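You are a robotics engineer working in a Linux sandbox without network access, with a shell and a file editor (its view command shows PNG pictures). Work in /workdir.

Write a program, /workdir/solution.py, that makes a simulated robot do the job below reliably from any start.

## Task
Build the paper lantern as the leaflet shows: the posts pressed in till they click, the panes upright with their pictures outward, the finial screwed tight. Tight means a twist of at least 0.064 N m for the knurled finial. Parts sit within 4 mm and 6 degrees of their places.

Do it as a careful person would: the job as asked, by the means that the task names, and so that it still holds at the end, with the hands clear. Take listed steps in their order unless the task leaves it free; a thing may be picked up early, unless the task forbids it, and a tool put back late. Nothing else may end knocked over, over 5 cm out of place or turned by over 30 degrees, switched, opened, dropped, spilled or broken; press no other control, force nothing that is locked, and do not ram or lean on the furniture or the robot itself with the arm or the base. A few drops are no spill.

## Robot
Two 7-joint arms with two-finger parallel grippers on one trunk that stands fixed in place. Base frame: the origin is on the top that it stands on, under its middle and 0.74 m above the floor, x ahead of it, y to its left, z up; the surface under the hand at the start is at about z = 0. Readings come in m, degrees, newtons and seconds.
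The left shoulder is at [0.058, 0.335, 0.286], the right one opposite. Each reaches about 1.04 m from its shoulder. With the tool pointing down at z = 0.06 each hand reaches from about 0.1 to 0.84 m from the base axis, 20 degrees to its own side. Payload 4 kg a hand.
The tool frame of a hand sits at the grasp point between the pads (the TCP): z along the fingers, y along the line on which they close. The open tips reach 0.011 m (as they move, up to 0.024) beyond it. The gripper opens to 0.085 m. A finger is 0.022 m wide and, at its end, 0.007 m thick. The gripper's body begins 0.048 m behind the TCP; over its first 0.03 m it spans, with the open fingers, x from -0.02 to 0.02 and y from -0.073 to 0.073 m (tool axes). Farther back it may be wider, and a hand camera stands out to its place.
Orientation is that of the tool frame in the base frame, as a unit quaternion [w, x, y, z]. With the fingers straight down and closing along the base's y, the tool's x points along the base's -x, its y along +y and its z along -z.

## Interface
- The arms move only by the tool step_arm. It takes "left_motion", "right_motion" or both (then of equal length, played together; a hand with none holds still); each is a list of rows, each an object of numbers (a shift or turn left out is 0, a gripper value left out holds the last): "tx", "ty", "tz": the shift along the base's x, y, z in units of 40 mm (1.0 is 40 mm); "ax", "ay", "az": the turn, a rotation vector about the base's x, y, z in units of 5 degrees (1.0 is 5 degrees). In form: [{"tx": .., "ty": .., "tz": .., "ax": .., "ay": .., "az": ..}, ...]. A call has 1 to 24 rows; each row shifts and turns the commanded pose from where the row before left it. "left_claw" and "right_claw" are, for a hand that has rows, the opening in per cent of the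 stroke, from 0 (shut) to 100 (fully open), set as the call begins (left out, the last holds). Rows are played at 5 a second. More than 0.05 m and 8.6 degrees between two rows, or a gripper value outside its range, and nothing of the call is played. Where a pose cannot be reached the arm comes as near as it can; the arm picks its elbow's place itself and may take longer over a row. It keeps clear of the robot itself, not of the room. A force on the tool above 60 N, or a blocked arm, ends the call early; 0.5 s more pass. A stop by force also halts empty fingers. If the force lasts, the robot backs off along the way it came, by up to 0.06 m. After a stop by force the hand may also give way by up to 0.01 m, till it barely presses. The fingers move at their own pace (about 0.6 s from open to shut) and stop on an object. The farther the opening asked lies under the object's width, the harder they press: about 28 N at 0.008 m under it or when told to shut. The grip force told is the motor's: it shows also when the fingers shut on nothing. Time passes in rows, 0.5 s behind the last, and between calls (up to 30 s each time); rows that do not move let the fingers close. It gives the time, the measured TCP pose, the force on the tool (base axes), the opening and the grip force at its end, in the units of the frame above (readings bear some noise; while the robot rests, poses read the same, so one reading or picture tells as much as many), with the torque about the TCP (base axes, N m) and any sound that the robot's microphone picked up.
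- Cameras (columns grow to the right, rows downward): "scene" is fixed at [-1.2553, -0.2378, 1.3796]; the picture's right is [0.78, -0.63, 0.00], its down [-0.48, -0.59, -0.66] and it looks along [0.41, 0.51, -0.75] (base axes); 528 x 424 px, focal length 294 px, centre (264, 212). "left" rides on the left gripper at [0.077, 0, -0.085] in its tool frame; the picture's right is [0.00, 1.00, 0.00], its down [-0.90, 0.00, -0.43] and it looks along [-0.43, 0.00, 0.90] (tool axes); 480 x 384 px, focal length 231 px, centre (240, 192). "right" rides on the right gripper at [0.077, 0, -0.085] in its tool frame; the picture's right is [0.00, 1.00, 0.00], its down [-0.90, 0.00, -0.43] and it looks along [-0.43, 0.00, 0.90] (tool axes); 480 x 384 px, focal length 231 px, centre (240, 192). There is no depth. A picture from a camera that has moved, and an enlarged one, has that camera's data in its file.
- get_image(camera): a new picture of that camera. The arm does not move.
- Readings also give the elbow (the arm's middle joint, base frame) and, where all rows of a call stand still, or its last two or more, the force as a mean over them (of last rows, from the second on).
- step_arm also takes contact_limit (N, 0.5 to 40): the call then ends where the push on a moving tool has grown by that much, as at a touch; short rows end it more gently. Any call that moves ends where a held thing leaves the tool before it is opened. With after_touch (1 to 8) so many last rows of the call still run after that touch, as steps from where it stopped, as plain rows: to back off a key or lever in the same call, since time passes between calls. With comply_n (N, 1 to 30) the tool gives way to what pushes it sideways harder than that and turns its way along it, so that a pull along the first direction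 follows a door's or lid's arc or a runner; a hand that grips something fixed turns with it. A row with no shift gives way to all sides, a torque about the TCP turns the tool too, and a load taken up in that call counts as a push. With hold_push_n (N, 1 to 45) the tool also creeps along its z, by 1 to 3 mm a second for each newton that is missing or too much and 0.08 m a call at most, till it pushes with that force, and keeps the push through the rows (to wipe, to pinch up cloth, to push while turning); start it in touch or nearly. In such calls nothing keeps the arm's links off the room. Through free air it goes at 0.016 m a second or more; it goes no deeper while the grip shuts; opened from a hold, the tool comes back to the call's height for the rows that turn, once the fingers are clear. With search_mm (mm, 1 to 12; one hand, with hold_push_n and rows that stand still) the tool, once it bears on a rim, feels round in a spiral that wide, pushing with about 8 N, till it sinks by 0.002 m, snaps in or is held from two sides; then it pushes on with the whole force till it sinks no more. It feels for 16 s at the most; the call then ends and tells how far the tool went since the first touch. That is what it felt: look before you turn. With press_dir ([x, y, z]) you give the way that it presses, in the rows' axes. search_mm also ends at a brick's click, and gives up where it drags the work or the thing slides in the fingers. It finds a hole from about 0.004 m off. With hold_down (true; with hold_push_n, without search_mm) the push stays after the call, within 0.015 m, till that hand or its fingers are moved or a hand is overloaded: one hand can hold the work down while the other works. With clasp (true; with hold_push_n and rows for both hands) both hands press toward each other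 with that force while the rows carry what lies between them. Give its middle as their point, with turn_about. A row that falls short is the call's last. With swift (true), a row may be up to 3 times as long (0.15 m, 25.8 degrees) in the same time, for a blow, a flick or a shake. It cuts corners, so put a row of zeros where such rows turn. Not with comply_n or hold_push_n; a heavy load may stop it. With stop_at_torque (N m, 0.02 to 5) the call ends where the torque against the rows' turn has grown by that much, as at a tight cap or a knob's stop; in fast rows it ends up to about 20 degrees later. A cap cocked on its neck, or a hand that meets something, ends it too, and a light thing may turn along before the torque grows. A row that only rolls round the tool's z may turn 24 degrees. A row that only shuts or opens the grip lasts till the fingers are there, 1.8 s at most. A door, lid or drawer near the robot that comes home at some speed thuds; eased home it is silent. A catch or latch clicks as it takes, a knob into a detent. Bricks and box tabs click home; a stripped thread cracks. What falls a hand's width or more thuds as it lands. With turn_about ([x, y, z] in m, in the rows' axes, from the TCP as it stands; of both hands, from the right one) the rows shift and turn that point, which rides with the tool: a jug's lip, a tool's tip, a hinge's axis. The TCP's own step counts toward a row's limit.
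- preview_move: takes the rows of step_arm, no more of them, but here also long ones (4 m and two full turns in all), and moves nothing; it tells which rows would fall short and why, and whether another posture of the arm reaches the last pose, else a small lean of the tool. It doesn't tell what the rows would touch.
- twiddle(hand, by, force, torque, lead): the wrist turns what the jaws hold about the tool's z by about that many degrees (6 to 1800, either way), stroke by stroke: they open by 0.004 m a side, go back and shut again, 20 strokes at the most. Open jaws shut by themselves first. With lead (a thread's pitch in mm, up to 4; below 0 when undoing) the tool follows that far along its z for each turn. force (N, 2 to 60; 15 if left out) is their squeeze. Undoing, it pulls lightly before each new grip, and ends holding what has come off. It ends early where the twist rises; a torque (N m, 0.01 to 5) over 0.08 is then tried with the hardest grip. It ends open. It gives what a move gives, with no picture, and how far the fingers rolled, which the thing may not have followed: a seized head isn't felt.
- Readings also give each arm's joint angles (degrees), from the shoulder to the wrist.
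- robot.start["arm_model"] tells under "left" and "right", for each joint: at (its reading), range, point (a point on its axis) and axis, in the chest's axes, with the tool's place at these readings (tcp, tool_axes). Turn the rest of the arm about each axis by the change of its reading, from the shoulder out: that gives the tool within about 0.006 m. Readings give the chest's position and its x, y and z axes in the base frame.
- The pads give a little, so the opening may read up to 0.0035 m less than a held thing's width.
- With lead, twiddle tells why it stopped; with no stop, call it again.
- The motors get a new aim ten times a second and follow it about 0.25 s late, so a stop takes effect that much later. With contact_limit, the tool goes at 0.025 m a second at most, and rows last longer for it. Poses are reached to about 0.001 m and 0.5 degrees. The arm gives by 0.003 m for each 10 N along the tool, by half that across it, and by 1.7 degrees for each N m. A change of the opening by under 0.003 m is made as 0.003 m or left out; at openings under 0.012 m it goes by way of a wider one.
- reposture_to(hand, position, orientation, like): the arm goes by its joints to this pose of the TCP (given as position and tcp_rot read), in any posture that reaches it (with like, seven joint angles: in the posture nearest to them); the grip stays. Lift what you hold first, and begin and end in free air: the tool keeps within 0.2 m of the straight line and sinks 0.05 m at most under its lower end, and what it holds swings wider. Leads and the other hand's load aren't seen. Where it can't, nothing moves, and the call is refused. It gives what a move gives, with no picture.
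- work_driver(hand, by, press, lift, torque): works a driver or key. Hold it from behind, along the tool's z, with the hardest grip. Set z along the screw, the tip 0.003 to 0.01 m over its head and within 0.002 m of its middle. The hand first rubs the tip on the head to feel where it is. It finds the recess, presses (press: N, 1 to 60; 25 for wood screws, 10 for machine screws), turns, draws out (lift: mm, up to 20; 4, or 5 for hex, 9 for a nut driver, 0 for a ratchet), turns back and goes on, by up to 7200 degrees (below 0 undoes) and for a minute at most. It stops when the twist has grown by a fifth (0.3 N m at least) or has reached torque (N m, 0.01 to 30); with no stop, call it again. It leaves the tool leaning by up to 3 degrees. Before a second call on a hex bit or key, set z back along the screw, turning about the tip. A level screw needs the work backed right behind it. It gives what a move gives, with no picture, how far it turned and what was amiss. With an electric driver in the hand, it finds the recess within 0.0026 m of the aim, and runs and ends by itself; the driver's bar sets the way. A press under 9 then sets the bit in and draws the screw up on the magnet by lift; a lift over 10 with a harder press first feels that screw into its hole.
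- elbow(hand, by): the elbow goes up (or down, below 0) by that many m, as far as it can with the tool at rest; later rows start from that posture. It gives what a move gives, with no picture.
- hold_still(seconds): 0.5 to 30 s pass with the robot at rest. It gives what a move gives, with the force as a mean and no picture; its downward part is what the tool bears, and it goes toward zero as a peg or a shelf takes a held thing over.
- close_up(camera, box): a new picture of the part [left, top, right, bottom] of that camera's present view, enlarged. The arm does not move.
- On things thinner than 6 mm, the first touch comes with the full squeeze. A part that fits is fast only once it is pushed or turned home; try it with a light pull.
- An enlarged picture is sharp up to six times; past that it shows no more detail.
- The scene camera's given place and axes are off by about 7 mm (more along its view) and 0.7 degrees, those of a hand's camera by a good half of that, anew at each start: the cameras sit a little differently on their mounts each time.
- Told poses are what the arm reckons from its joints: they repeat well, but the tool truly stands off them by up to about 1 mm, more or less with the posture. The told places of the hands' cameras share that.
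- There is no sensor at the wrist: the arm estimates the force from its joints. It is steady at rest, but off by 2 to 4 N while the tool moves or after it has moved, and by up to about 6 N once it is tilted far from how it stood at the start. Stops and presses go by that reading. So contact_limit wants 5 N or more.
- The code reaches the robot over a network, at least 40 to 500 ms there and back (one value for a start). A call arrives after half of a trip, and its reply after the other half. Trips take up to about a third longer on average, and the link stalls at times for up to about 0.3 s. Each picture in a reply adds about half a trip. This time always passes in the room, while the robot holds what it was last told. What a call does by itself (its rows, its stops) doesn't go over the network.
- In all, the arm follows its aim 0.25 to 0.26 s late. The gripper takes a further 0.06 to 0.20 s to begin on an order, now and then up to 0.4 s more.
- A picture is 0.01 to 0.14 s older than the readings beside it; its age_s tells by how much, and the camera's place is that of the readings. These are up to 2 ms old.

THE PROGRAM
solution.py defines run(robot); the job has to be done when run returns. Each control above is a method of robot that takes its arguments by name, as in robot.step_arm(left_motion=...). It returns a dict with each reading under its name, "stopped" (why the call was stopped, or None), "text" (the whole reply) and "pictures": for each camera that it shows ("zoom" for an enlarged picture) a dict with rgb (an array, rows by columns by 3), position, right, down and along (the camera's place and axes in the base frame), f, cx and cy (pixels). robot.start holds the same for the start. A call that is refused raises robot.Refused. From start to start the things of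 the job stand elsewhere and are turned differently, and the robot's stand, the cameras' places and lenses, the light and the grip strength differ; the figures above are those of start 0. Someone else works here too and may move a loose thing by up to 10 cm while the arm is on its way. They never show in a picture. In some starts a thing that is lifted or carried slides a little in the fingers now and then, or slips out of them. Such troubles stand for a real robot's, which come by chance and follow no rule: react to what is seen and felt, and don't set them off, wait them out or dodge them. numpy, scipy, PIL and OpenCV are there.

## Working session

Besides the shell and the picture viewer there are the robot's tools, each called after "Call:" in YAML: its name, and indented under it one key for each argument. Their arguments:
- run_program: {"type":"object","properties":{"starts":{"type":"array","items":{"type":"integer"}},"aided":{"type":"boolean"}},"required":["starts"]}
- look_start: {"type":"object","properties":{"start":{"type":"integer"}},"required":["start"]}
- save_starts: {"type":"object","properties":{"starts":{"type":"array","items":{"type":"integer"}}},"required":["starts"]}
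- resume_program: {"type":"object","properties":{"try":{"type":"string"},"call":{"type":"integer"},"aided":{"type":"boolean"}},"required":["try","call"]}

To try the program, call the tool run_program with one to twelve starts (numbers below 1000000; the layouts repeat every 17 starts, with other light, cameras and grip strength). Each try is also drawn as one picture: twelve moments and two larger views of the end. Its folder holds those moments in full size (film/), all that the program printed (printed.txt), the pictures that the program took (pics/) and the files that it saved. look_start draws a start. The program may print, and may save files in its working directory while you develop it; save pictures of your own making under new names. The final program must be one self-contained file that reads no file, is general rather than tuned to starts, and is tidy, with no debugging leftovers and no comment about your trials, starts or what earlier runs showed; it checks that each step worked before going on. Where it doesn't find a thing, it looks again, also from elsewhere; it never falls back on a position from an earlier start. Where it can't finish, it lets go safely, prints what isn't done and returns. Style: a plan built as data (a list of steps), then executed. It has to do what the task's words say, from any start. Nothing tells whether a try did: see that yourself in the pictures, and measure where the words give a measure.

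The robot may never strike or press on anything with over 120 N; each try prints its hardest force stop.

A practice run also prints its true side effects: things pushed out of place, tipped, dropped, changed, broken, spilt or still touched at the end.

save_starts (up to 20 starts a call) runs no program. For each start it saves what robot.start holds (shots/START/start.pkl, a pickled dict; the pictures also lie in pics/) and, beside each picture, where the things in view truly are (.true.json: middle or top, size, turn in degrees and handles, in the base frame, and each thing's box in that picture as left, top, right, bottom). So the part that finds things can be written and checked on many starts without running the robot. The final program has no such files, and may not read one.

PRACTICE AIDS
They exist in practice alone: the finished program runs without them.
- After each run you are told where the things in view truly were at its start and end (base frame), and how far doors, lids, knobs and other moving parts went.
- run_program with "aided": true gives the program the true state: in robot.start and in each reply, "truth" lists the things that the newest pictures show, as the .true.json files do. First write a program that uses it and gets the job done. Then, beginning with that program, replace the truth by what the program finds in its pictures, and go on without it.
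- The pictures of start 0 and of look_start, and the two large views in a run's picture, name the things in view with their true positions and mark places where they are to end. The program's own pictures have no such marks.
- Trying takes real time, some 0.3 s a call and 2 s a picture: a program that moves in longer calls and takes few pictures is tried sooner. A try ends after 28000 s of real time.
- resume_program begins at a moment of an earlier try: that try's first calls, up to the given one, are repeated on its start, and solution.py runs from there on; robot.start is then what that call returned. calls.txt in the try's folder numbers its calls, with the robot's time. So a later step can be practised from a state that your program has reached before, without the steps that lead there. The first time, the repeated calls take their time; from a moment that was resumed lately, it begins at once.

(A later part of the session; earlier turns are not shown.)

Call:
run_program:
  starts: [357,358,359,360,361,362,363,364,365,366]
  aided: true

```text
start 357: the program ran to its end; ended at 1712 s after 1097 calls; force stops 0; side effects: none; picture: runs/074_start357/film.png
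truly, at the start (base frame, m): battery tea light middle [0.337, 0.007, 0.019], turned 74.0 degrees; star pane middle [0.427, 0.345, 0.058], turned -157.0 degrees; moon pane middle [0.398, 0.413, 0.058], turned -157.0 degrees; house pane middle [0.323, 0.294, 0.058], turned -157.0 degrees; lantern roof middle [0.211, -0.069, 0.029], turned -117.0 degrees; grooved post middle [0.075, 0.158, 0.069], turned -120.0 degrees; grooved post middle [0.127, 0.128, 0.069], turned -120.0 degrees; grooved post middle [0.045, 0.106, 0.069], turned -120.0 degrees; grooved post middle [0.097, 0.076, 0.069], turned -120.0 degrees; knurled finial middle [0.209, -0.229, 0.012], turned 171.0 degrees; leaflet middle [0.483, -0.087, 0.133], turned -135.0 degrees; lantern base middle [0.283, 0.141, 0.013], turned -135.0 degrees; pane rack middle [0.359, 0.356, 0.011], turned -157.0 degrees; post rack middle [0.086, 0.117, 0.011], turned -120.0 degrees; folded pink t-shirt middle [0.689, 0.209, 0.031], turned 46.0 degrees; folded pink t-shirt middle [0.695, 0.215, 0.01], turned 44.0 degrees
truly, at the end (base frame, m): battery tea light middle [0.283, 0.143, 0.039], turned 29.0 degrees; star pane middle [0.251, 0.173, 0.078], turned -135.0 degrees; tree pane middle [0.252, 0.109, 0.078], turned -45.0 degrees; moon pane middle [0.315, 0.173, 0.078], turned 135.0 degrees; house pane middle [0.315, 0.11, 0.078], turned 45.0 degrees; lantern roof middle [0.283, 0.142, 0.153], turned -134.0 degrees; grooved post middle [0.283, 0.205, 0.073], turned -135.0 degrees; grooved post middle [0.219, 0.142, 0.073], turned -135.0 degrees; grooved post middle [0.347, 0.142, 0.073], turned -135.0 degrees; grooved post middle [0.283, 0.078, 0.073], turned -135.0 degrees; knurled finial middle [0.283,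 0.142, 0.188], turned 31.0 degrees
sliding in the star pane: the star pane has left the fingers
sliding in the star pane: no hand gets at the star pane
sliding in the star pane: the star pane has left the fingers
sliding in the star pane: no hand gets at the star pane
sliding in the star pane: no hand gets at the star pane
sliding in the star pane: the fingers missed the star pane
sliding in the star pane: the left hand does not get to where it should
putting on the roof: the roof has left the fingers
putting on the finial: the finial has left the fingers
The lantern is built.

start 358: the program ran to its end; ended at 3489 s after 2203 calls; force stops 0; side effects: none; picture: runs/074_start358/film.png
truly, at the start (base frame, m): battery tea light middle [0.242, -0.278, 0.019], turned 176.0 degrees; star pane middle [0.268, 0.406, 0.058], turned -90.0 degrees; tree pane middle [0.194, 0.29, 0.058], turned -90.0 degrees; moon pane middle [0.194, 0.406, 0.058], turned -90.0 degrees; house pane middle [0.274, 0.29, 0.058], turned -90.0 degrees; lantern roof middle [0.378, -0.084, 0.029], turned -174.0 degrees; grooved post middle [0.211, -0.047, 0.069], turned -126.0 degrees; grooved post middle [0.259, -0.082, 0.069], turned -126.0 degrees; grooved post middle [0.176, -0.096, 0.069], turned -126.0 degrees; grooved post middle [0.224, -0.131, 0.069], turned -126.0 degrees; knurled finial middle [0.437, 0.181, 0.012], turned 46.0 degrees; folded pink t-shirt middle [0.539, 0.435, 0.031], turned 91.0 degrees; leaflet middle [0.604, 0.08, 0.133], turned -90.0 degrees; folded pink t-shirt middle [0.54, 0.443, 0.01], turned 89.0 degrees; post rack middle [0.218, -0.089, 0.011], turned -126.0 degrees; lantern base middle [0.3, 0.1, 0.013], turned -90.0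 degrees
truly, at the end (base frame, m): battery tea light middle [0.301, 0.1, 0.039], turned 83.0 degrees; star pane middle [0.255, 0.1, 0.078], turned -90.0 degrees; tree pane middle [0.299, 0.056, 0.078], turned 0.0 degrees; moon pane middle [0.3, 0.146, 0.078], turned -180.0 degrees; house pane middle [0.344, 0.101, 0.078], turned 90.0 degrees; lantern roof middle [0.325, -0.097, 0.025], turned 160.0 degrees; grooved post middle [0.345, 0.145, 0.073], turned -90.0 degrees; grooved post middle [0.345, 0.055, 0.073], turned -90.0 degrees; grooved post middle [0.255, 0.055, 0.073], turned -90.0 degrees; grooved post middle [0.255, 0.145, 0.073], turned -91.0 degrees; knurled finial middle [0.45, -0.37, 0.016], turned 79.0 degrees; teal pen cap middle [0.501, -0.574, 0.036], turned 90.0 degrees; leaflet middle [0.296, -0.785, 0.133], turned 90.0 degrees; folded pink t-shirt middle [0.539, 0.435, 0.031], turned 91.0 degrees; peg board middle [0.53, -0.6, 0.012], turned 90.0 degrees; brass ring middle [0.56, -0.574, 0.016], turned 90.0 degrees
pressing in post 2: the post does not find its socket
setting in the tea light: the tea light has left the fingers
sliding in the star pane: the star pane has left the fingers
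putting on the roof: the roof has left the fingers
putting on the roof: no hand can bring the roof to its place
putting on the roof: no hand can bring the roof to its place
putting on the roof: no hand can bring the roof to its place
putting on the roof: no hand can bring the roof to its place
putting on the roof: no hand can bring the roof to its place
putting on the roof: no hand can bring the roof to its place
putting on the roof: no hand can bring the roof to its place
putting on the roof: no hand can bring the roof to its place
putting on the roof: no hand can bring the roof to its place
Not done: putting on the roof; putting on the finial; screwing the finial tight; standing clear

start 359: the program ran to its end; ended at 1413 s after 817 calls; force stops 0; side effects: none; picture: runs/074_start359/film.png
truly, at the start (base frame, m): battery tea light middle [0.421, -0.313, 0.019], turned 31.0 degrees; star pane middle [0.301, 0.34, 0.058], turned -75.0 degrees; tree pane middle [0.26, 0.208, 0.058], turned -75.0 degrees; moon pane middle [0.23, 0.32, 0.058], turned -75.0 degrees; house pane middle [0.337, 0.229, 0.058], turned -75.0 degrees; lantern roof middle [0.405, -0.2, 0.029], turned -90.0 degrees; grooved post middle [0.196, -0.26, 0.069], turned -67.0 degrees; grooved post middle [0.251, -0.236, 0.069], turned -67.0 degrees; grooved post middle [0.22, -0.315, 0.069], turned -67.0 degrees; grooved post middle [0.275, -0.291, 0.069], turned -67.0 degrees; knurled finial middle [0.43, 0.017, 0.012], turned 55.0 degrees; leaflet middle [0.604, -0.02, 0.133], turned -90.0 degrees; lantern base middle [0.3, 0.0, 0.013], turned -90.0 degrees; folded pink t-shirt middle [0.539, 0.335, 0.031], turned 91.0 degrees; post rack middle [0.236, -0.275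, 0.011], turned -67.0 degrees; pane rack middle [0.281, 0.274, 0.011], turned -75.0 degrees
truly, at the end (base frame, m): battery tea light middle [0.3, 0.001, 0.039], turned 24.0 degrees; star pane middle [0.254, 0.003, 0.078], turned -94.0 degrees; tree pane middle [0.297, -0.044, 0.078], turned -4.0 degrees; moon pane middle [0.303, 0.045, 0.078], turned 176.0 degrees; house pane middle [0.344, -0.003, 0.078], turned 86.0 degrees; lantern roof middle [0.299, 0.001, 0.153], turned -94.0 degrees; grooved post middle [0.348, 0.042, 0.073], turned -95.0 degrees; grooved post middle [0.251, -0.041, 0.073], turned -93.0 degrees; grooved post middle [0.258, 0.049, 0.073], turned -5.0 degrees; grooved post middle [0.341, -0.047, 0.073], turned -94.0 degrees; knurled finial middle [0.299, 0.001, 0.188], turned 166.0 degrees; teal pen cap middle [0.501, -0.674, 0.036], turned 90.0 degrees; pink t-shirt middle [0.528, 0.684, 0.03], its own corners (two of the hem, then the upper outer ends) [[0.563, 0.672, 0.002], [0.554, 0.614, 0.002], [0.573, 0.651, 0.023], [0.494, 0.683, 0.002]], the middle of its top edge [0.496, 0.62, 0.002], 21% lying open
sliding in the moon pane: the moon pane has left the fingers
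sliding in the moon pane: no hand gets at the moon pane
putting on the finial: the finial has left the fingers
The lantern is built.

start 360: the program ran to its end; ended at 1359 s after 854 calls; force stops 0; side effects: none; picture: runs/074_start360/film.png
truly, at the start (base frame, m): battery tea light middle [0.123, 0.056, 0.019], turned -147.0 degrees; star pane middle [0.365, 0.336, 0.058], turned -94.0 degrees; tree pane middle [0.284, 0.225, 0.058], turned -94.0 degrees; moon pane middle [0.291, 0.341, 0.058], turned -94.0 degrees; house pane middle [0.364, 0.22, 0.058], turned -94.0 degrees; lantern roof middle [0.366, -0.213, 0.029], turned -105.0 degrees; grooved post middle [0.235, -0.241, 0.069], turned -103.0 degrees; grooved post middle [0.163, -0.286, 0.069], turned -103.0 degrees; knurled finial middle [0.407, -0.074, 0.012], turned -117.0 degrees; leaflet middle [0.604, -0.02, 0.133], turned -90.0 degrees; pane rack middle [0.324, 0.28, 0.011], turned -94.0 degrees; folded pink t-shirt middle [0.539, 0.335, 0.031], turned 91.0 degrees; lantern base middle [0.3, 0.0, 0.013], turned -90.0 degrees; folded pink t-shirt middle [0.54, 0.344, 0.01], turned 89.0 degrees; post rack middle [0.199, -0.263, 0.011], turned -103.0 degrees
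truly, at the end (base frame, m): battery tea light middle [0.3, -0.001, 0.039], turned -175.0 degrees; star pane middle [0.255, -0.001, 0.078], turned -90.0 degrees; tree pane middle [0.3, -0.045, 0.078], turned 0.0 degrees; moon pane middle [0.299, 0.045, 0.078], turned -180.0 degrees; house pane middle [0.344, 0.0, 0.078], turned 90.0 degrees; lantern roof middle [0.3, 0.001, 0.153], turned -89.0 degrees; grooved post middle [0.255, 0.045, 0.073], turned -89.0 degrees; grooved post middle [0.255, -0.045, 0.073], turned -90.0 degrees; grooved post middle [0.345, -0.045, 0.073], turned 1.0 degrees; grooved post middle [0.345, 0.045, 0.073], turned -90.0 degrees; knurled finial middle [0.3, 0.001, 0.188], turned 158.0 degrees; teal pen cap middle [0.501, -0.674, 0.036], turned 90.0 degrees; pink t-shirt middle [0.528, 0.684, 0.03], its own corners (two of the hem, then the upper outer ends) [[0.563, 0.672, 0.002], [0.554, 0.614, 0.002], [0.573, 0.651, 0.023], [0.494, 0.683, 0.002]], the middle of its top edge [0.496, 0.62, 0.002], 21% lying open
pressing in post 2: the post has left the fingers
pressing in post 2: the post is not seen in its place
setting in the tea light: the tea light has left the fingers
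setting in the tea light: the tea light has left the fingers
sliding in the house pane: the house pane has left the fingers
putting on the finial: the finial has left the fingers
The lantern is built.

start 361: the program ran to its end; ended at 1482 s after 1048 calls; force stops 0; side effects: none; picture: runs/074_start361/film.png
truly, at the start (base frame, m): battery tea light middle [0.424, -0.031, 0.019], turned 100.0 degrees; star pane middle [0.246, 0.296, 0.058], turned -85.0 degrees; tree pane middle [0.182, 0.174, 0.058], turned -85.0 degrees; moon pane middle [0.172, 0.289, 0.058], turned -85.0 degrees; house pane middle [0.262, 0.181, 0.058], turned -85.0 degrees; lantern roof middle [0.414, -0.256, 0.029], turned -87.0 degrees; grooved post middle [0.239, -0.281, 0.069], turned -83.0 degrees; grooved post middle [0.299, -0.274, 0.069], turned -83.0 degrees; grooved post middle [0.246, -0.34, 0.069], turned -83.0 degrees; grooved post middle [0.306, -0.333, 0.069], turned -83.0 degrees; leaflet middle [0.604, -0.02, 0.133], turned -90.0 degrees; post rack middle [0.272, -0.307, 0.011], turned -83.0 degrees; lantern base middle [0.3, 0.0, 0.013], turned -90.0 degrees; folded pink t-shirt middle [0.539, 0.335, 0.031], turned 91.0 degrees; folded pink t-shirt middle [0.54, 0.344, 0.01], turned 89.0 degrees; teal pen cap middle [0.501, -0.674, 0.036], turned 90.0 degrees
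truly, at the end (base frame, m): battery tea light middle [0.301, 0.001, 0.039], turned 100.0 degrees; star pane middle [0.38, 0.163, 0.001], turned 151.0 degrees; tree pane middle [0.3, -0.044, 0.078], turned 0.0 degrees; moon pane middle [0.301, 0.046, 0.078], turned 180.0 degrees; house pane middle [0.345, 0.0, 0.078], turned 90.0 degrees; lantern roof middle [0.414, -0.256, 0.029], turned -87.0 degrees; grooved post middle [0.255, 0.046, 0.073], turned -90.0 degrees; grooved post middle [0.345, 0.045, 0.073], turned -90.0 degrees; grooved post middle [0.345, -0.045, 0.073], turned -91.0 degrees; grooved post middle [0.255, -0.044, 0.073], turned -90.0 degrees; knurled finial middle [0.49, -0.52, 0.016], turned 75.0 degrees; teal pen cap middle [0.501, -0.674, 0.036], turned 90.0 degrees; pink t-shirt middle [0.528, 0.684, 0.03], its own corners (two of the hem, then the upper outer ends) [[0.563, 0.672, 0.002], [0.554, 0.614, 0.002], [0.573, 0.651, 0.023], [0.494, 0.683, 0.002]], the middle of its top edge [0.496, 0.62, 0.002], 21% lying open
sliding in the house pane: the house pane has left the fingers
sliding in the star pane: the star pane has left the fingers
sliding in the star pane: the star pane is not seen in its place
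sliding in the star pane: no hand gets at the star pane
sliding in the star pane: no hand gets at the star pane
sliding in the star pane: no hand gets at the star pane
sliding in the star pane: no hand gets at the star pane
sliding in the star pane: the star pane has left the fingers
sliding in the star pane: no hand gets at the star pane
sliding in the star pane: no hand gets at the star pane
sliding in the star pane: no hand gets at the star pane
Not done: sliding in the star pane; putting on the roof; putting on the finial; screwing the finial tight; standing clear

start 362: the program ran to its end; ended at 1309 s after 695 calls; force stops 0; side effects: none; picture: runs/074_start362/film.png
truly, at the start (base frame, m): battery tea light middle [0.253, -0.354, 0.019], turned -79.0 degrees; star pane middle [0.281, 0.302, 0.058], turned -101.0 degrees; tree pane middle [0.186, 0.202, 0.058], turned -101.0 degrees; moon pane middle [0.208, 0.316, 0.058], turned -101.0 degrees; lantern roof middle [0.417, -0.19, 0.029], turned 179.0 degrees; grooved post middle [0.25, -0.196, 0.069], turned -122.0 degrees; grooved post middle [0.301, -0.228, 0.069], turned -122.0 degrees; grooved post middle [0.219, -0.247, 0.069], turned -122.0 degrees; grooved post middle [0.269, -0.279, 0.069], turned -122.0 degrees; leaflet middle [0.593, -0.025, 0.133], turned -90.0 degrees; teal pen cap middle [0.501, -0.674, 0.036], turned 90.0 degrees; post rack middle [0.26, -0.237, 0.011], turned -122.0 degrees; folded pink t-shirt middle [0.539, 0.335, 0.031], turned 91.0 degrees; lantern base middle [0.3, 0.0, 0.013], turned -90.0 degrees; brass ring middle [0.56, -0.674, 0.016], turned 90.0 degrees; folded pink t-shirt middle [0.54, 0.344, 0.01], turned 89.0 degrees
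truly, at the end (base frame, m): star pane middle [0.256, 0.0, 0.078], turned -90.0 degrees; tree pane middle [0.3, -0.045, 0.078], turned 0.0 degrees; moon pane middle [0.3, 0.046, 0.078], turned 180.0 degrees; house pane middle [0.345, 0.001, 0.078], turned 90.0 degrees; lantern roof middle [0.3, 0.0, 0.153], turned -179.0 degrees; grooved post middle [0.345, -0.045, 0.073], turned -90.0 degrees; grooved post middle [0.345, 0.045, 0.073], turned -90.0 degrees; grooved post middle [0.255, -0.045, 0.073], turned -90.0 degrees; grooved post middle [0.255, 0.045, 0.073], turned -180.0 degrees; teal pen cap middle [0.501, -0.674, 0.036], turned 90.0 degrees; pink t-shirt middle [0.528, 0.684, 0.03], its own corners (two of the hem, then the upper outer ends) [[0.563, 0.672, 0.002], [0.554, 0.614, 0.002], [0.573, 0.651, 0.023], [0.494, 0.683, 0.002]], the middle of its top edge [0.496, 0.62, 0.002], 21% lying open
pressing in post 2: the post has left the fingers
sliding in the house pane: the house pane has left the fingers
putting on the finial: the finial has left the fingers
The lantern is built.

start 363: the program ran to its end; ended at 1309 s after 749 calls; force stops 0; side effects: none; picture: runs/074_start363/film.png
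truly, at the start (base frame, m): battery tea light middle [0.181, -0.292, 0.019], turned 179.0 degrees; star pane middle [0.287, 0.358, 0.058], turned -98.0 degrees; tree pane middle [0.198, 0.253, 0.058], turned -98.0 degrees; house pane middle [0.277, 0.243, 0.058], turned -98.0 degrees; lantern roof middle [0.35, -0.175, 0.029], turned -80.0 degrees; grooved post middle [0.059, -0.129, 0.069], turned -73.0 degrees; grooved post middle [0.117, -0.111, 0.069], turned -73.0 degrees; grooved post middle [0.077, -0.186, 0.069], turned -73.0 degrees; grooved post middle [0.134, -0.168, 0.069], turned -73.0 degrees; knurled finial middle [0.366, 0.077, 0.012], turned -53.0 degrees; leaflet middle [0.554, 0.03, 0.133], turned -90.0 degrees; lantern base middle [0.25, 0.05, 0.013], turned -90.0 degrees; folded pink t-shirt middle [0.489, 0.385, 0.031], turned 91.0 degrees; pane rack middle [0.243, 0.306, 0.011], turned -98.0 degrees; folded pink t-shirt middle [0.49, 0.394, 0.01], turned 89.0 degrees; post rack middle [0.097, -0.148, 0.011], turned -73.0 degrees
truly, at the end (base frame, m): battery tea light middle [0.249, 0.051, 0.039], turned 74.0 degrees; star pane middle [0.205, 0.051, 0.078], turned -90.0 degrees; tree pane middle [0.25, 0.006, 0.078], turned 0.0 degrees; moon pane middle [0.25, 0.096, 0.078], turned -180.0 degrees; house pane middle [0.294, 0.05, 0.078], turned 90.0 degrees; lantern roof middle [0.25, 0.05, 0.153], turned -89.0 degrees; grooved post middle [0.205, 0.005, 0.073], turned -90.0 degrees; grooved post middle [0.295, 0.095, 0.073], turned -89.0 degrees; grooved post middle [0.295, 0.005, 0.073], turned -90.0 degrees; grooved post middle [0.205, 0.095, 0.073], turned -90.0 degrees; knurled finial middle [0.25, 0.05, 0.188], turned -118.0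 degrees; teal pen cap middle [0.451, -0.624, 0.036], turned 90.0 degrees; brass ring middle [0.51, -0.624, 0.016], turned 90.0 degrees; peg board middle [0.48, -0.65, 0.012], turned 90.0 degrees; pink t-shirt middle [0.478, 0.734, 0.03], its own corners (two of the hem, then the upper outer ends) [[0.513, 0.722, 0.002], [0.504, 0.664, 0.002], [0.522, 0.701, 0.023], [0.444, 0.733, 0.002]], the middle of its top edge [0.446, 0.67, 0.002], 21% lying open; leaflet middle [0.247, -0.835, 0.133], turned 90.0 degrees
setting in the tea light: the tea light has left the fingers
sliding in the tree pane: the tree pane has left the fingers
putting on the finial: the finial has left the fingers
The lantern is built.

start 364: the program ran to its end; ended at 1874 s after 1257 calls; force stops 0; side effects: none; picture: runs/074_start364/film.png
truly, at the start (base frame, m): battery tea light middle [0.38, -0.123, 0.019], turned 150.0 degrees; star pane middle [0.278, 0.317, 0.058], turned -58.0 degrees; tree pane middle [0.276, 0.179, 0.058], turned -58.0 degrees; moon pane middle [0.215, 0.278, 0.058], turned -58.0 degrees; house pane middle [0.344, 0.221, 0.058], turned -58.0 degrees; lantern roof middle [0.424, -0.25, 0.029], turned -83.0 degrees; grooved post middle [0.253, -0.238, 0.069], turned -107.0 degrees; grooved post middle [0.31, -0.256, 0.069], turned -107.0 degrees; grooved post middle [0.235, -0.295, 0.069], turned -107.0 degrees; grooved post middle [0.292, -0.313, 0.069], turned -107.0 degrees; leaflet middle [0.604, -0.02, 0.133], turned -90.0 degrees; folded pink t-shirt middle [0.539, 0.335, 0.031], turned 91.0 degrees; pane rack middle [0.277, 0.248, 0.011], turned -58.0 degrees; lantern base middle [0.3, 0.0, 0.013], turned -90.0 degrees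; post rack middle [0.272, -0.275, 0.011], turned -107.0 degrees; folded pink t-shirt middle [0.54, 0.344, 0.01], turned 89.0 degrees
truly, at the end (base frame, m): battery tea light middle [0.301, 0.0, 0.039], turned -179.0 degrees; star pane middle [0.367, -0.598, 0.001], turned -152.0 degrees; tree pane middle [0.301, -0.045, 0.078], turned 0.0 degrees; moon pane middle [0.3, 0.045, 0.078], turned -180.0 degrees; house pane middle [0.345, 0.001, 0.078], turned 90.0 degrees; lantern roof middle [0.424, -0.25, 0.029], turned -83.0 degrees; grooved post middle [0.255, -0.045, 0.073], turned -90.0 degrees; grooved post middle [0.345, 0.045, 0.073], turned -90.0 degrees; grooved post middle [0.255, 0.045, 0.073], turned 0.0 degrees; grooved post middle [0.345, -0.045, 0.073], turned -90.0 degrees; knurled finial middle [0.199, 0.019, 0.016], turned 33.0 degrees; teal pen cap middle [0.501, -0.674, 0.036], turned 90.0 degrees; pink t-shirt middle [0.528, 0.684, 0.03], its own corners (two of the hem, then the upper outer ends) [[0.563, 0.672, 0.002], [0.554, 0.614, 0.002], [0.573, 0.651, 0.023], [0.494, 0.683, 0.002]], the middle of its top edge [0.496, 0.62, 0.002], 21% lying open
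standing the finial up: the finial has left the fingers
sliding in the house pane: the house pane has left the fingers
sliding in the star pane: the star pane has left the fingers
sliding in the star pane: the star pane is nowhere to be seen
sliding in the star pane: the star pane is nowhere to be seen
sliding in the star pane: the star pane is nowhere to be seen
sliding in the star pane: the star pane is nowhere to be seen
sliding in the star pane: no hand gets at the star pane
sliding in the star pane: no hand gets at the star pane
sliding in the star pane: no hand gets at the star pane
sliding in the star pane: no hand gets at the star pane
sliding in the star pane: no hand gets at the star pane
Not done: sliding in the star pane; putting on the roof; putting on the finial; screwing the finial tight; standing clear

start 365: the program ran to its end; ended at 1264 s after 684 calls; force stops 0; side effects: none; picture: runs/074_start365/film.png
truly, at the start (base frame, m): battery tea light middle [0.323, -0.302, 0.019], turned -164.0 degrees; star pane middle [0.355, 0.395, 0.058], turned -108.0 degrees; tree pane middle [0.249, 0.307, 0.058], turned -108.0 degrees; moon pane middle [0.284, 0.417, 0.058], turned -108.0 degrees; house pane middle [0.325, 0.282, 0.058], turned -108.0 degrees; lantern roof middle [0.422, -0.115, 0.029], turned -88.0 degrees; grooved post middle [0.249, -0.11, 0.069], turned -83.0 degrees; grooved post middle [0.309, -0.103, 0.069], turned -83.0 degrees; grooved post middle [0.256, -0.17, 0.069], turned -83.0 degrees; grooved post middle [0.315, -0.163, 0.069], turned -83.0 degrees; knurled finial middle [0.32, -0.016, 0.012], turned 34.0 degrees; post rack middle [0.282, -0.137, 0.011], turned -83.0 degrees; leaflet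 middle [0.604, 0.08, 0.133], turned -90.0 degrees; lantern base middle [0.3, 0.1, 0.013], turned -90.0 degrees; pane rack middle [0.302, 0.351, 0.011], turned -108.0 degrees; folded pink t-shirt middle [0.539, 0.435, 0.031], turned 91.0 degrees
truly, at the end (base frame, m): battery tea light middle [0.3, 0.099, 0.039], turned -165.0 degrees; star pane middle [0.254, 0.1, 0.078], turned -91.0 degrees; tree pane middle [0.299, 0.055, 0.078], turned -1.0 degrees; moon pane middle [0.301, 0.144, 0.078], turned 179.0 degrees; house pane middle [0.344, 0.098, 0.078], turned 89.0 degrees; lantern roof middle [0.299, 0.1, 0.153], turned -91.0 degrees; grooved post middle [0.254, 0.055, 0.073], turned -91.0 degrees; grooved post middle [0.255, 0.145, 0.073], turned -91.0 degrees; grooved post middle [0.345, 0.144, 0.073], turned -91.0 degrees; grooved post middle [0.344, 0.054, 0.073], turned -90.0 degrees; knurled finial middle [0.299, 0.1, 0.188], turned 133.0 degrees; teal pen cap middle [0.501, -0.574, 0.036], turned 90.0 degrees; leaflet middle [0.297, -0.785, 0.133], turned 90.0 degrees; peg board middle [0.53, -0.6, 0.012], turned 90.0 degrees; folded pink t-shirt middle [0.539, 0.435, 0.031], turned 91.0 degrees; brass ring middle [0.56, -0.574, 0.016], turned 90.0 degrees
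sliding in the house pane: the house pane has left the fingers
sliding in the tree pane: the tree pane sticks in the grooves
putting on the roof: the roof has left the fingers
putting on the roof: the right hand was stopped in row 1 (right hand): the held thing left the tool; the commanded pose is now the measured one
putting on the finial: the finial has left the fingers
The lantern is built.

start 366: the program ran to its end; ended at 1071 s after 596 calls; force stops 0; side effects: none; picture: runs/074_start366/film.png
truly, at the start (base frame, m): battery tea light middle [0.423, -0.183, 0.019], turned 80.0 degrees; star pane middle [0.204, 0.207, 0.058], turned -64.0 degrees; tree pane middle [0.189, 0.07, 0.058], turned -64.0 degrees; moon pane middle [0.137, 0.174, 0.058], turned -64.0 degrees; house pane middle [0.26, 0.105, 0.058], turned -64.0 degrees; lantern roof middle [0.413, -0.332, 0.029], turned -170.0 degrees; grooved post middle [0.201, -0.294, 0.069], turned -63.0 degrees; grooved post middle [0.254, -0.267, 0.069], turned -63.0 degrees; grooved post middle [0.228, -0.347, 0.069], turned -63.0 degrees; grooved post middle [0.281, -0.32, 0.069], turned -63.0 degrees; leaflet middle [0.604, -0.12, 0.133], turned -90.0 degrees; teal pen cap middle [0.501, -0.774, 0.036], turned 90.0 degrees; brass ring middle [0.56, -0.774, 0.016], turned 90.0 degrees; peg board middle [0.53, -0.8, 0.012], turned 90.0 degrees; lantern base middle [0.3, -0.1, 0.013], turned -90.0 degrees; folded pink t-shirt middle [0.539, 0.235, 0.031], turned 91.0 degrees
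truly, at the end (base frame, m): battery tea light middle [0.3, -0.1, 0.039], turned 50.0 degrees; star pane middle [0.256, -0.099, 0.078], turned -90.0 degrees; tree pane middle [0.301, -0.145, 0.078], turned 0.0 degrees; moon pane middle [0.299, -0.055, 0.078], turned 180.0 degrees; house pane middle [0.344, -0.1, 0.078], turned 90.0 degrees; lantern roof middle [0.3, -0.1, 0.153], turned -179.0 degrees; grooved post middle [0.255, -0.145, 0.073], turned -90.0 degrees; grooved post middle [0.255, -0.055, 0.073], turned -90.0 degrees; grooved post middle [0.345, -0.145, 0.073], turned -90.0 degrees; grooved post middle [0.345, -0.055, 0.073], turned -90.0 degrees; pink t-shirt middle [0.529, 0.584, 0.03], its own corners (two of the hem, then the upper outer ends) [[0.563, 0.572, 0.002], [0.554, 0.514, 0.002], [0.573, 0.551, 0.023], [0.494, 0.583, 0.002]], the middle of its top edge [0.496, 0.52, 0.002], 21% lying open; teal pen cap middle [0.501, -0.774, 0.036], turned 90.0 degrees
sliding in the tree pane: the tree pane has left the fingers
The lantern is built.
```

```bash
cd /workdir && cp my/final_069.py solution.py; python3 chk.py 074
```

```text
074_start357 L0 ['t1712'] OK ['the star pane has left the fingers', 'the star pane cannot be slid clear', 'no hand gets at the star pane', 'the star pane has left the fingers', 'the star pane cannot be slid clear', 'no hand gets at the star pane']
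074_start358 L1 ['t3489'] ['lantern roof e236 y160.0 t143', 'knurled finial e522 y79.0 t0'] ['the post does not find its socket', 'the tea light has left the fingers', 'the star pane has left the fingers', 'the roof has left the fingers', 'no hand can bring the roof to its place', 'no hand can bring the roof to its place']
074_start359 L2 ['t1413'] OK ['the moon pane has left the fingers', 'the moon pane cannot be slid clear', 'no hand gets at the moon pane', 'the finial has left the fingers']
074_start360 L3 ['t1358'] OK ['the post has left the fingers', 'the post is not seen in its place', 'the tea light has left the fingers', 'the tea light has left the fingers', 'the house pane has left the fingers', 'the finial has left the fingers']
074_start361 L4 ['t1482'] ['star pane e219 y151.0 t90', 'lantern roof e306 y-87.0 t0', 'knurled finial e580 y75.0 t0'] ['the house pane has left the fingers', 'the star pane has left the fingers', 'the star pane is not seen in its place', 'no hand gets at the star pane', 'the star pane cannot be slid clear', 'no hand gets at the star pane']
074_start362 L5 ['t1309'] OK ['the post has left the fingers', 'the house pane has left the fingers', 'the finial has left the fingers']
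074_start363 L6 ['t1309'] OK ['the tea light has left the fingers', 'the tree pane has left the fingers', 'the finial has left the fingers']
074_start364 L7 ['t1874'] ['star pane e613 y-152.0 t90', 'lantern roof e305 y-83.0 t0', 'knurled finial e200 y33.0 t0'] ['the finial has left the fingers', 'the house pane has left the fingers', 'the star pane has left the fingers', 'the star pane is nowhere to be seen', 'the star pane is nowhere to be seen', 'the star pane is nowhere to be seen']
074_start365 L8 ['t1264'] OK ['the house pane has left the fingers', 'the tree pane sticks in the grooves', 'the roof has left the fingers', 'the right hand was stopped in row 1 (right hand): the held t', 'the finial has left the fingers']
074_start366 L9 ['t1071'] OK ['the tree pane has left the fingers']
```

```bash
cd /workdir; cmp solution.py my/final_069.py && echo final-in-place; for s in 357 359 361 364; do echo "== $s"; awk '/STEP sliding in the house/,/STEP putting on the roof/' runs/074_start$s/log.txt | grep -E "DROP|  > |TROUBLE|STEP|track|grasp " | grep -v "no hand can take\|read_picture" | cut -c1-175 | awk '/DROP/,0' | head -48; done
```

```text
final-in-place
== 357
   DROP star pane (429.0 342.5 122.1|y-67.0 t0.2) share 0.25
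   TROUBLE t644 the star pane has left the fingers
   track077 t662 star pane 0.97 (587.8 311.8 1.5|y120.9 t89.8) [536. 312.   2.] r0.22 views 2 call 509 cpu1.8 true [([0.534, 0.311, 0.001], 90)]
   track078 t682 star pane 0.98 (481.4 311.5 -0.3|y-69.6 t89.9) [534. 312.  -0.] r0.11 views 3 call 522 cpu2.9 true [([0.534, 0.311, 0.001], 90)]
  > regroove star pane t682
  > hand_round star pane t682
  > drag_clear star pane t682
   track079 t712 star pane 0.18 (604.4 197.6 0.7|y85.7 t88.8) [639. 237.   2.] r0.22 views 2 call 540 cpu1.8 true [([0.561, 0.402, 0.001], 90)]
   track080 t726 star pane 0.17 (688.8 281.4 4.2|y102.7 t90.9) [650. 247.   3.] r0.22 views 4 call 548 cpu2.3 true [([0.561, 0.402, 0.001], 90)]
   track081 t766 star pane 0.96 (509.4 401.8 -0.5|y84.4 t90.0) [562. 402.  -0.] r0.11 views 3 call 577 cpu2.8 true [([0.561, 0.402, 0.001], 90)]
  > regroove star pane t766
  > hand_round star pane t766
  > drag_clear star pane t766
   TROUBLE t766 the star pane cannot be slid clear
   TROUBLE t766 no hand gets at the star pane
   track084 t789 star pane 0.10 (624.5 212.0 0.6|y31.3 t88.6) [656. 253.   2.] r0.22 views 2 call 596 cpu1.6 true [([0.561, 0.402, 0.001], 90)]
   track085 t806 star pane 0.17 (594.8 179.1 2.7|y142.2 t90.2) [628. 219.   2.] r0.22 views 4 call 606 cpu2.3 true [([0.561, 0.402, 0.001], 90)]
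   track086 t855 star pane 0.89 (509.4 401.8 -0.1|y53.6 t89.9) [562. 402.  -0.] r0.11 views 3 call 637 cpu3.2 true [([0.561, 0.402, 0.001], 90)]
  > regroove star pane t855
  > hand_round star pane t855
   grasp star pane left pick (561.6 402.0 12.7|y0.2 t179.9) strain 0.00 place (561.6 402.0 112.7|y0.2 t179.9) strain 0.00 cpu0.1
   TROUBLE t873 the star pane has left the fingers
   track091 t893 star pane 0.17 (688.3 298.2 5.1|y135.4 t90.0) [652. 261.   5.] r0.22 views 2 call 668 cpu1.7 true [([0.562, 0.398, 0.001], 90)]
   track092 t910 star pane 0.19 (679.3 258.7 -0.6|y158.7 t84.8) [633. 235.   4.] r0.22 views 4 call 678 cpu2.6 true [([0.562, 0.398, 0.001], 90)]
   track093 t961 star pane 0.94 (509.9 397.8 -0.4|y81.2 t90.0) [562. 398.  -0.] r0.11 views 3 call 710 cpu2.8 true [([0.562, 0.398, 0.001], 90)]
  > regroove star pane t961
  > hand_round star pane t961
  > drag_clear star pane t961
   TROUBLE t961 the star pane cannot be slid clear
   TROUBLE t961 no hand gets at the star pane
   track096 t984 star pane 0.16 (715.9 229.4 0.7|y107.9 t85.8) [692. 276.   5.] r0.22 views 2 call 729 cpu1.6 true [([0.562, 0.398, 0.001], 90)]
   track097 t1001 star pane 0.16 (678.0 259.3 -1.5|y160.5 t86.7) [633. 233.   2.] r0.22 views 4 call 739 cpu2.3 true [([0.562, 0.398, 0.001], 90)]
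   track098 t1052 star pane 0.95 (510.1 397.6 -0.6|y-12.7 t89.9) [562. 398.  -1.] r0.11 views 3 call 771 cpu2.6 true [([0.562, 0.398, 0.001], 90)]
  > regroove star pane t1052
  > hand_round star pane t1052
  > drag_clear star pane t1052
   TROUBLE t1052 the star pane cannot be slid clear
   TROUBLE t1052 no hand gets at the star pane
   track101 t1074 star pane 0.14 (714.4 229.3 1.3|y93.2 t86.7) [692. 276.   4.] r0.22 views 2 call 790 cpu1.5 true [([0.562, 0.398, 0.001], 90)]
   track102 t1091 star pane 0.16 (691.0 263.0 0.5|y138.5 t88.8) [645. 238.   2.] r0.22 views 4 call 800 cpu2.2 true [([0.562, 0.398, 0.001], 90)]
   track103 t1141 star pane 0.86 (509.8 398.1 -0.1|y-46.4 t89.8) [562. 398.   0.] r0.11 views 3 call 832 cpu2.8 true [([0.562, 0.398, 0.001], 90)]
  > regroove star pane t1141
  > hand_round star pane t1141
   grasp star pane left pick (562.1 398.2 12.7|y-0.0 t179.8) strain 0.00 place (562.1 398.2 112.7|y-0.0 t179.8) strain 0.00 cpu0.1
   TROUBLE t1163 the fingers missed the star pane
   track108 t1182 star pane 0.16 (618.9 222.9 2.8|y68.6 t89.2) [652. 263.   3.] r0.22 views 2 call 865 cpu1.6 true [([0.563, 0.394, 0.001], 90)]
   track109 t1199 star pane 0.14 (678.8 258.1 -0.1|y-165.7 t86.9) [633. 232.   3.] r0.22 views 4 call 875 cpu2.3 true [([0.563, 0.394, 0.001], 90)]
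   track110 t1246 star pane 0.90 (510.9 394.7 -0.2|y75.2 t90.0) [563. 395.  -0.] r0.11 views 3 call 906 cpu2.9 true [([0.563, 0.394, 0.001], 90)]
== 359
   DROP moon pane (226.6 319.8 164.9|y15.1 t0.2) share 0.33
   TROUBLE t569 the moon pane has left the fingers
   track068 t595 moon pane 0.97 (217.3 303.1 21.9|y-170.9 t102.3) [167. 296.  11.] r0.22 views 2 call 399 cpu1.7 true [([0.166, 0.296, 0.013], 102)]
   track069 t609 moon pane 0.96 (216.8 304.2 22.7|y14.2 t102.2) [166. 297.  12.] r0.11 views 3 call 410 cpu3.1 true [([0.166, 0.296, 0.013], 102)]
  > regroove moon pane t609
  > hand_round moon pane t609
  > drag_clear moon pane t609
   track070 t653 moon pane 0.90 (109.5 276.0 -1.1|y-8.1 t89.0) [161. 283.  -0.] r0.22 views 2 call 434 cpu1.9 true [([0.16, 0.282, 0.001], 90)]
   track071 t686 moon pane 0.98 (109.1 275.4 -0.0|y-134.8 t90.0) [161. 282.  -0.] r0.11 views 3 call 452 cpu2.7 true [([0.16, 0.282, 0.001], 90)]
  > regroove moon pane t686
  > hand_round moon pane t686
   grasp moon pane right pick (188.7 285.6 12.7|y7.3 t180.0) strain 0.81 place (188.7 285.6 112.7|y7.3 t180.0) strain 0.10 cpu0.1
  > drag_clear moon pane t710
   track074 t750 moon pane 0.00 (89.5 199.4 -0.7|y79.2 t89.8) [141. 207.  -1.] r0.22 views 2 call 487 cpu1.7 true [([0.141, 0.208, 0.001], 90)]
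   track075 t755 moon pane 0.98 (89.7 199.4 -0.6|y77.8 t89.8) [141. 207.  -0.] r0.22 views 4 call 493 cpu2.4 true [([0.141, 0.208, 0.001], 90)]
   track076 t784 moon pane 0.98 (192.3 214.8 0.6|y-73.4 t90.2) [141. 207.   0.] r0.11 views 3 call 510 cpu2.7 true [([0.141, 0.208, 0.001], 90)]
  > regroove moon pane t784
  > hand_round moon pane t784
  > drag_clear moon pane t784
   TROUBLE t784 the moon pane cannot be slid clear
   TROUBLE t784 no hand gets at the moon pane
   track079 t837 moon pane 0.00 (192.6 214.9 -0.6|y54.4 t90.3) [141. 207.  -1.] r0.22 views 2 call 540 cpu1.7 true [([0.141, 0.208, 0.001], 90)]
   track080 t844 moon pane 0.98 (89.6 199.8 -0.4|y134.1 t90.2) [141. 207.  -1.] r0.22 views 4 call 546 cpu2.7 true [([0.141, 0.208, 0.001], 90)]
   track081 t873 moon pane 0.98 (192.4 214.7 0.8|y-33.2 t90.3) [141. 207.   1.] r0.11 views 3 call 563 cpu2.6 true [([0.141, 0.208, 0.001], 90)]
  > regroove moon pane t873
  > hand_round moon pane t873
   grasp moon pane right pick (140.6 207.2 13.2|y8.2 t179.6) strain 0.52 place (140.6 207.2 113.2|y8.2 t179.6) strain 0.00 cpu0.2
  > present right t890
  > present right t901
   grasp moon pane left pick (419.6 -65.9 253.3|y0.2 t134.1) strain 0.01 place (300.6 44.6 127.9|y-0.0 t179.7) strain 0.00 cpu0.4
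STEP sliding in the tree pane t957 call 625
   grasp tree pane left pick (266.0 207.9 103.8|y-76.3 t164.6) strain 0.00 place (303.1 -45.0 127.4|y-0.2 t165.2) strain 0.00 cpu1.3
STEP sliding in the star pane t999 call 655
   grasp star pane left pick (299.6 337.0 104.6|y-73.8 t164.5) strain 0.69 place (256.3 -2.6 126.9|y-90.0 t165.3) strain 0.00 cpu1.1
STEP putting on the roof t1042 call 685
== 361
   DROP star pane (254.4 44.2 161.4|y1.0 t0.2) share 0.83
   TROUBLE t760 the star pane has left the fingers
   TROUBLE t794 the star pane is not seen in its place
   track094 t822 star pane 0.95 (256.2 -47.9 185.7|y0.1 t125.9) [255.  -6. 155.] r0.22 views 2 call 579 cpu1.6 true [([0.256, -0.006, 0.156], 54)]
   track095 t839 star pane 0.98 (256.3 -47.9 186.6|y0.6 t126.0) [256.  -6. 156.] r0.11 views 3 call 591 cpu2.6 true [([0.256, -0.006, 0.156], 54)]
  > regroove star pane t839
  > hand_round star pane t839
   grasp star pane left pick (256.2 -35.2 188.0|y-89.3 t173.9) strain 0.00 place (256.2 -35.2 288.0|y-89.3 t173.9) strain 0.00 cpu0.8
  > present left t861
  > regroove star pane t872
  > hand_round star pane t872
  > put_away left t872
   TROUBLE t888 no hand gets at the star pane
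   grasp star pane left pick (380.0 520.0 100.0|y120.0 t180.0) strain 0.00 place (254.3 0.9 125.8|y-90.3 t180.0) strain 0.00 cpu0.5
   track104 t910 star pane 0.23 (510.7 655.8 4.8|y32.6 t90.8) [525. 606.   4.] r0.22 views 2 call 645 cpu1.8 true [([0.331, 0.491, 0.001], 90)]
   track105 t930 star pane 0.34 (484.3 327.5 3.2|y-13.8 t90.1) [489. 380.   3.] r0.22 views 4 call 656 cpu3.0 true [([0.331, 0.491, 0.001], 90)]
   track106 t971 star pane 0.98 (375.9 516.5 -0.6|y-152.7 t89.7) [330. 491.  -0.] r0.11 views 3 call 686 cpu2.7 true [([0.331, 0.491, 0.001], 90)]
  > regroove star pane t971
  > hand_round star pane t971
  > drag_clear star pane t971
   TROUBLE t971 the star pane cannot be slid clear
   TROUBLE t971 no hand gets at the star pane
   track109 t994 star pane 0.21 (475.3 412.4 1.9|y-140.4 t89.6) [482. 361.   2.] r0.22 views 2 call 705 cpu1.6 true [([0.331, 0.491, 0.001], 90)]
   track110 t1008 star pane 0.20 (488.8 385.2 3.8|y33.1 t90.8) [485. 333.   3.] r0.22 views 4 call 713 cpu2.7 true [([0.331, 0.491, 0.001], 90)]
   track111 t1051 star pane 0.98 (376.0 516.3 -0.5|y-151.6 t89.7) [331. 490.  -0.] r0.11 views 3 call 743 cpu2.4 true [([0.331, 0.491, 0.001], 90)]
  > regroove star pane t1051
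  > hand_round star pane t1051
  > drag_clear star pane t1051
   TROUBLE t1051 the star pane cannot be slid clear
   TROUBLE t1051 no hand gets at the star pane
   track114 t1073 star pane 0.27 (475.0 414.2 4.4|y69.6 t90.8) [482. 362.   4.] r0.22 views 2 call 762 cpu1.5 true [([0.331, 0.491, 0.001], 90)]
   track115 t1086 star pane 0.23 (489.7 375.8 3.2|y17.6 t90.8) [485. 324.   2.] r0.22 views 4 call 770 cpu2.4 true [([0.331, 0.491, 0.001], 90)]
   track116 t1131 star pane 0.98 (375.8 516.3 -0.4|y-132.9 t89.9) [330. 490.  -0.] r0.11 views 3 call 801 cpu2.6 true [([0.331, 0.491, 0.001], 90)]
  > regroove star pane t1131
  > hand_round star pane t1131
  > drag_clear star pane t1131
   TROUBLE t1131 the star pane cannot be slid clear
   TROUBLE t1131 no hand gets at the star pane
   track119 t1153 star pane 0.23 (489.8 310.1 2.2|y35.7 t89.2) [482. 362.   3.] r0.22 views 2 call 820 cpu1.4 true [([0.331, 0.491, 0.001], 90)]
   track120 t1166 star pane 0.23 (489.5 376.4 4.3|y45.4 t91.5) [485. 324.   3.] r0.22 views 4 call 828 cpu2.4 true [([0.331, 0.491, 0.001], 90)]
   track121 t1208 star pane 0.98 (376.2 516.2 -0.1|y-169.8 t89.8) [331. 490.   0.] r0.11 views 3 call 858 cpu2.5 true [([0.331, 0.491, 0.001], 90)]
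  > regroove star pane t1208
  > hand_round star pane t1208
   grasp star pane left pick (342.9 497.3 12.7|y29.6 t179.8) strain 0.88 place (342.9 497.3 112.7|y29.6 t179.8) strain 0.00 cpu0.1
  > present left t1226
   TROUBLE t1229 the star pane has left the fingers
   track126 t1245 star pane 0.12 (553.4 347.4 5.7|y-3.4 t92.7) [501. 345.   3.] r0.22 views 2 call 889 cpu1.6 true [([0.38, 0.163, 0.001], 90)]
   track127 t1258 star pane 0.10 (549.9 345.1 2.6|y134.3 t88.7) [498. 344.   4.] r0.22 views 4 call 897 cpu2.4 true [([0.38, 0.163, 0.001], 90)]
== 364
   DROP house pane (341.9 218.3 165.9|y31.1 t0.0) share 0.33
   TROUBLE t552 the house pane has left the fingers
   track063 t570 house pane 0.95 (271.4 170.5 78.6|y35.3 t123.1) [309. 193.  50.] r0.22 views 2 call 384 cpu1.7 true [([0.309, 0.193, 0.05], 57)]
   track064 t584 house pane 0.97 (346.3 215.1 20.1|y-147.1 t56.6) [309. 193.  49.] r0.11 views 3 call 395 cpu2.8 true [([0.309, 0.193, 0.05], 57)]
  > regroove house pane t584
  > hand_round house pane t584
   grasp house pane left pick (294.4 185.0 74.9|y30.4 t146.6) strain 0.00 place (294.4 185.0 174.9|y30.4 t146.6) strain 0.00 cpu0.2
  > present left t602
  > present left t616
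   grasp house pane right pick (420.6 65.7 253.4|y0.2 t133.8) strain 0.00 place (344.4 -1.1 128.0|y89.9 t179.7) strain 0.00 cpu0.4
STEP sliding in the moon pane t688 call 463
   grasp moon pane right pick (220.0 277.9 104.1|y119.9 t163.9) strain 0.00 place (298.0 44.5 127.8|y-0.1 t165.1) strain 0.00 cpu1.0
STEP sliding in the tree pane t740 call 497
   grasp tree pane right pick (265.4 172.3 104.7|y-59.3 t176.8) strain 0.27 place (299.9 -46.0 127.5|y0.0 t179.7) strain 0.00 cpu1.0
STEP sliding in the star pane t785 call 528
   grasp star pane left pick (279.3 313.7 104.7|y-58.5 t164.5) strain 0.33 place (255.0 -3.5 127.4|y-90.0 t164.8) strain 0.00 cpu1.0
   grasp star pane right pick (265.8 310.2 105.3|y123.2 t173.3) strain 0.28 place (255.0 -0.9 127.7|y90.0 t179.7) strain 0.00 cpu1.0
   TROUBLE t844 the star pane has left the fingers
   track095 t868 star pane 0.30 (301.9 -615.4 37.4|y-60.5 t90.2) [ 347. -590.   37.] r0.22 views 2 call 594 cpu1.6 true [([0.374, -0.612, 0.003], 89)]
   track096 t879 star pane 0.31 (382.1 -601.8 103.3|y77.7 t176.0) [ 379. -600.   51.] r0.22 views 4 call 601 cpu2.4 true [([0.374, -0.612, 0.003], 89)]
   track097 t921 star pane 0.11 (484.9 362.0 4.2|y27.3 t90.8) [487. 310.   3.] r0.11 views 3 call 630 cpu3.2 true [([0.374, -0.612, 0.003], 89)]
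   track098 t942 star pane 0.12 (482.9 328.0 0.7|y111.9 t88.1) [488. 380.   2.] r0.11 views 3 call 641 cpu3.0 true [([0.374, -0.612, 0.003], 89)]
   track099 t954 star pane 0.32 (374.4 -600.2 101.8|y-91.0 t176.5) [ 374. -597.   50.] r0.26 views 2 call 650 cpu1.6 true [([0.374, -0.612, 0.003], 89)]
   track100 t964 star pane 0.00 False False r0.26 views 2 call 657 cpu1.2 true [([0.374, -0.612, 0.003], 89)]
   track101 t976 star pane 0.30 (556.1 300.3 6.7|y-44.3 t91.3) [504. 296.   5.] r0.26 views 2 call 666 cpu1.5 true [([0.374, -0.612, 0.003], 89)]
   track102 t985 star pane 0.30 (547.8 369.8 -1.5|y108.0 t86.6) [498. 384.   2.] r0.26 views 2 call 673 cpu1.6 true [([0.374, -0.612, 0.003], 89)]
   TROUBLE t985 the star pane is nowhere to be seen
   track105 t1014 star pane 0.37 (369.7 -597.6 99.9|y-60.6 t168.7) [ 365. -589.   49.] r0.22 views 2 call 693 cpu1.6 true [([0.374, -0.612, 0.003], 89)]
   track106 t1025 star pane 0.39 (362.3 -592.2 100.7|y-60.5 t174.0) [ 360. -587.   49.] r0.22 views 4 call 700 cpu2.7 true [([0.374, -0.612, 0.003], 89)]
   track107 t1070 star pane 0.12 (477.6 433.0 2.7|y-155.6 t89.0) [481. 381.   4.] r0.11 views 3 call 730 cpu2.8 true [([0.374, -0.612, 0.003], 89)]
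   track108 t1091 star pane 0.11 (483.6 362.8 1.2|y-60.8 t89.2) [486. 311.   2.] r0.11 views 3 call 742 cpu2.7 true [([0.374, -0.612, 0.003], 89)]
   track109 t1104 star pane 0.26 (441.5 -591.6 43.8|y88.2 t91.0) [ 389. -590.   43.] r0.26 views 2 call 751 cpu1.5 true [([0.374, -0.612, 0.003], 89)]
   track110 t1113 star pane 0.00 False False r0.26 views 2 call 758 cpu1.1 true [([0.374, -0.612, 0.003], 89)]
   track111 t1130 star pane 0.27 (546.6 299.8 4.7|y-128.3 t87.8) [495. 295.   7.] r0.26 views 2 call 769 cpu1.7 true [([0.374, -0.612, 0.003], 89)]
   track112 t1139 star pane 0.23 (538.8 346.6 1.1|y52.4 t90.0) [495. 374.   1.] r0.26 views 2 call 776 cpu1.5 true [([0.374, -0.612, 0.003], 89)]
   TROUBLE t1139 the star pane is nowhere to be seen
   track115 t1161 star pane 0.39 (373.1 -605.6 97.0|y-61.1 t163.7) [ 365. -593.   47.] r0.22 views 2 call 795 cpu1.6 true [([0.374, -0.612, 0.003], 89)]
   track116 t1177 star pane 0.48 (368.6 -600.3 101.2|y-60.7 t167.7) [ 363. -591.   50.] r0.22 views 4 call 804 cpu2.4 true [([0.374, -0.612, 0.003], 89)]
   track117 t1210 star pane 0.42 (438.7 -578.1 7.9|y143.4 t92.3) [ 393. -604.    6.] r0.11 views 3 call 826 cpu2.6 true [([0.374, -0.612, 0.003], 89)]
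   track118 t1210 star pane 0.51 (360.9 -612.0 98.5|y-57.7 t163.0) [ 358. -597.   49.] r0.22 views 4 call 826 cpu2.1 true [([0.374, -0.612, 0.003], 89)]
   track119 t1238 star pane 0.38 (439.2 -578.9 5.3|y-40.5 t91.2) [ 394. -605.    4.] r0.11 views 3 call 840 cpu2.6 true [([0.374, -0.612, 0.003], 89)]
   track120 t1284 star pane 0.11 (551.9 295.1 3.1|y-44.9 t91.1) [500. 291.   2.] r0.11 views 3 call 870 cpu2.9 true [([0.374, -0.612, 0.003], 89)]
   track121 t1304 star pane 0.02 (511.0 285.8 1.3|y148.3 t89.1) [493. 335.   2.] r0.11 views 3 call 882 cpu2.8 true [([0.374, -0.612, 0.003], 89)]
   track122 t1316 star pane 0.32 (306.7 -612.6 41.5|y-60.6 t91.0) [ 352. -587.   41.] r0.26 views 2 call 891 cpu1.7 true [([0.374, -0.612, 0.003], 89)]
   track123 t1326 star pane 0.00 False False r0.26 views 2 call 898 cpu1.2 true [([0.374, -0.612, 0.003], 89)]
   track124 t1343 star pane 0.25 (546.8 302.4 1.2|y-169.3 t87.4) [495. 297.   4.] r0.26 views 2 call 909 cpu1.5 true [([0.374, -0.612, 0.003], 89)]
   track125 t1353 star pane 0.29 (548.2 369.2 -1.7|y130.8 t87.1) [498. 384.   1.] r0.26 views 2 call 916 cpu1.5 true [([0.374, -0.612, 0.003], 89)]
   TROUBLE t1353 the star pane is nowhere to be seen
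```

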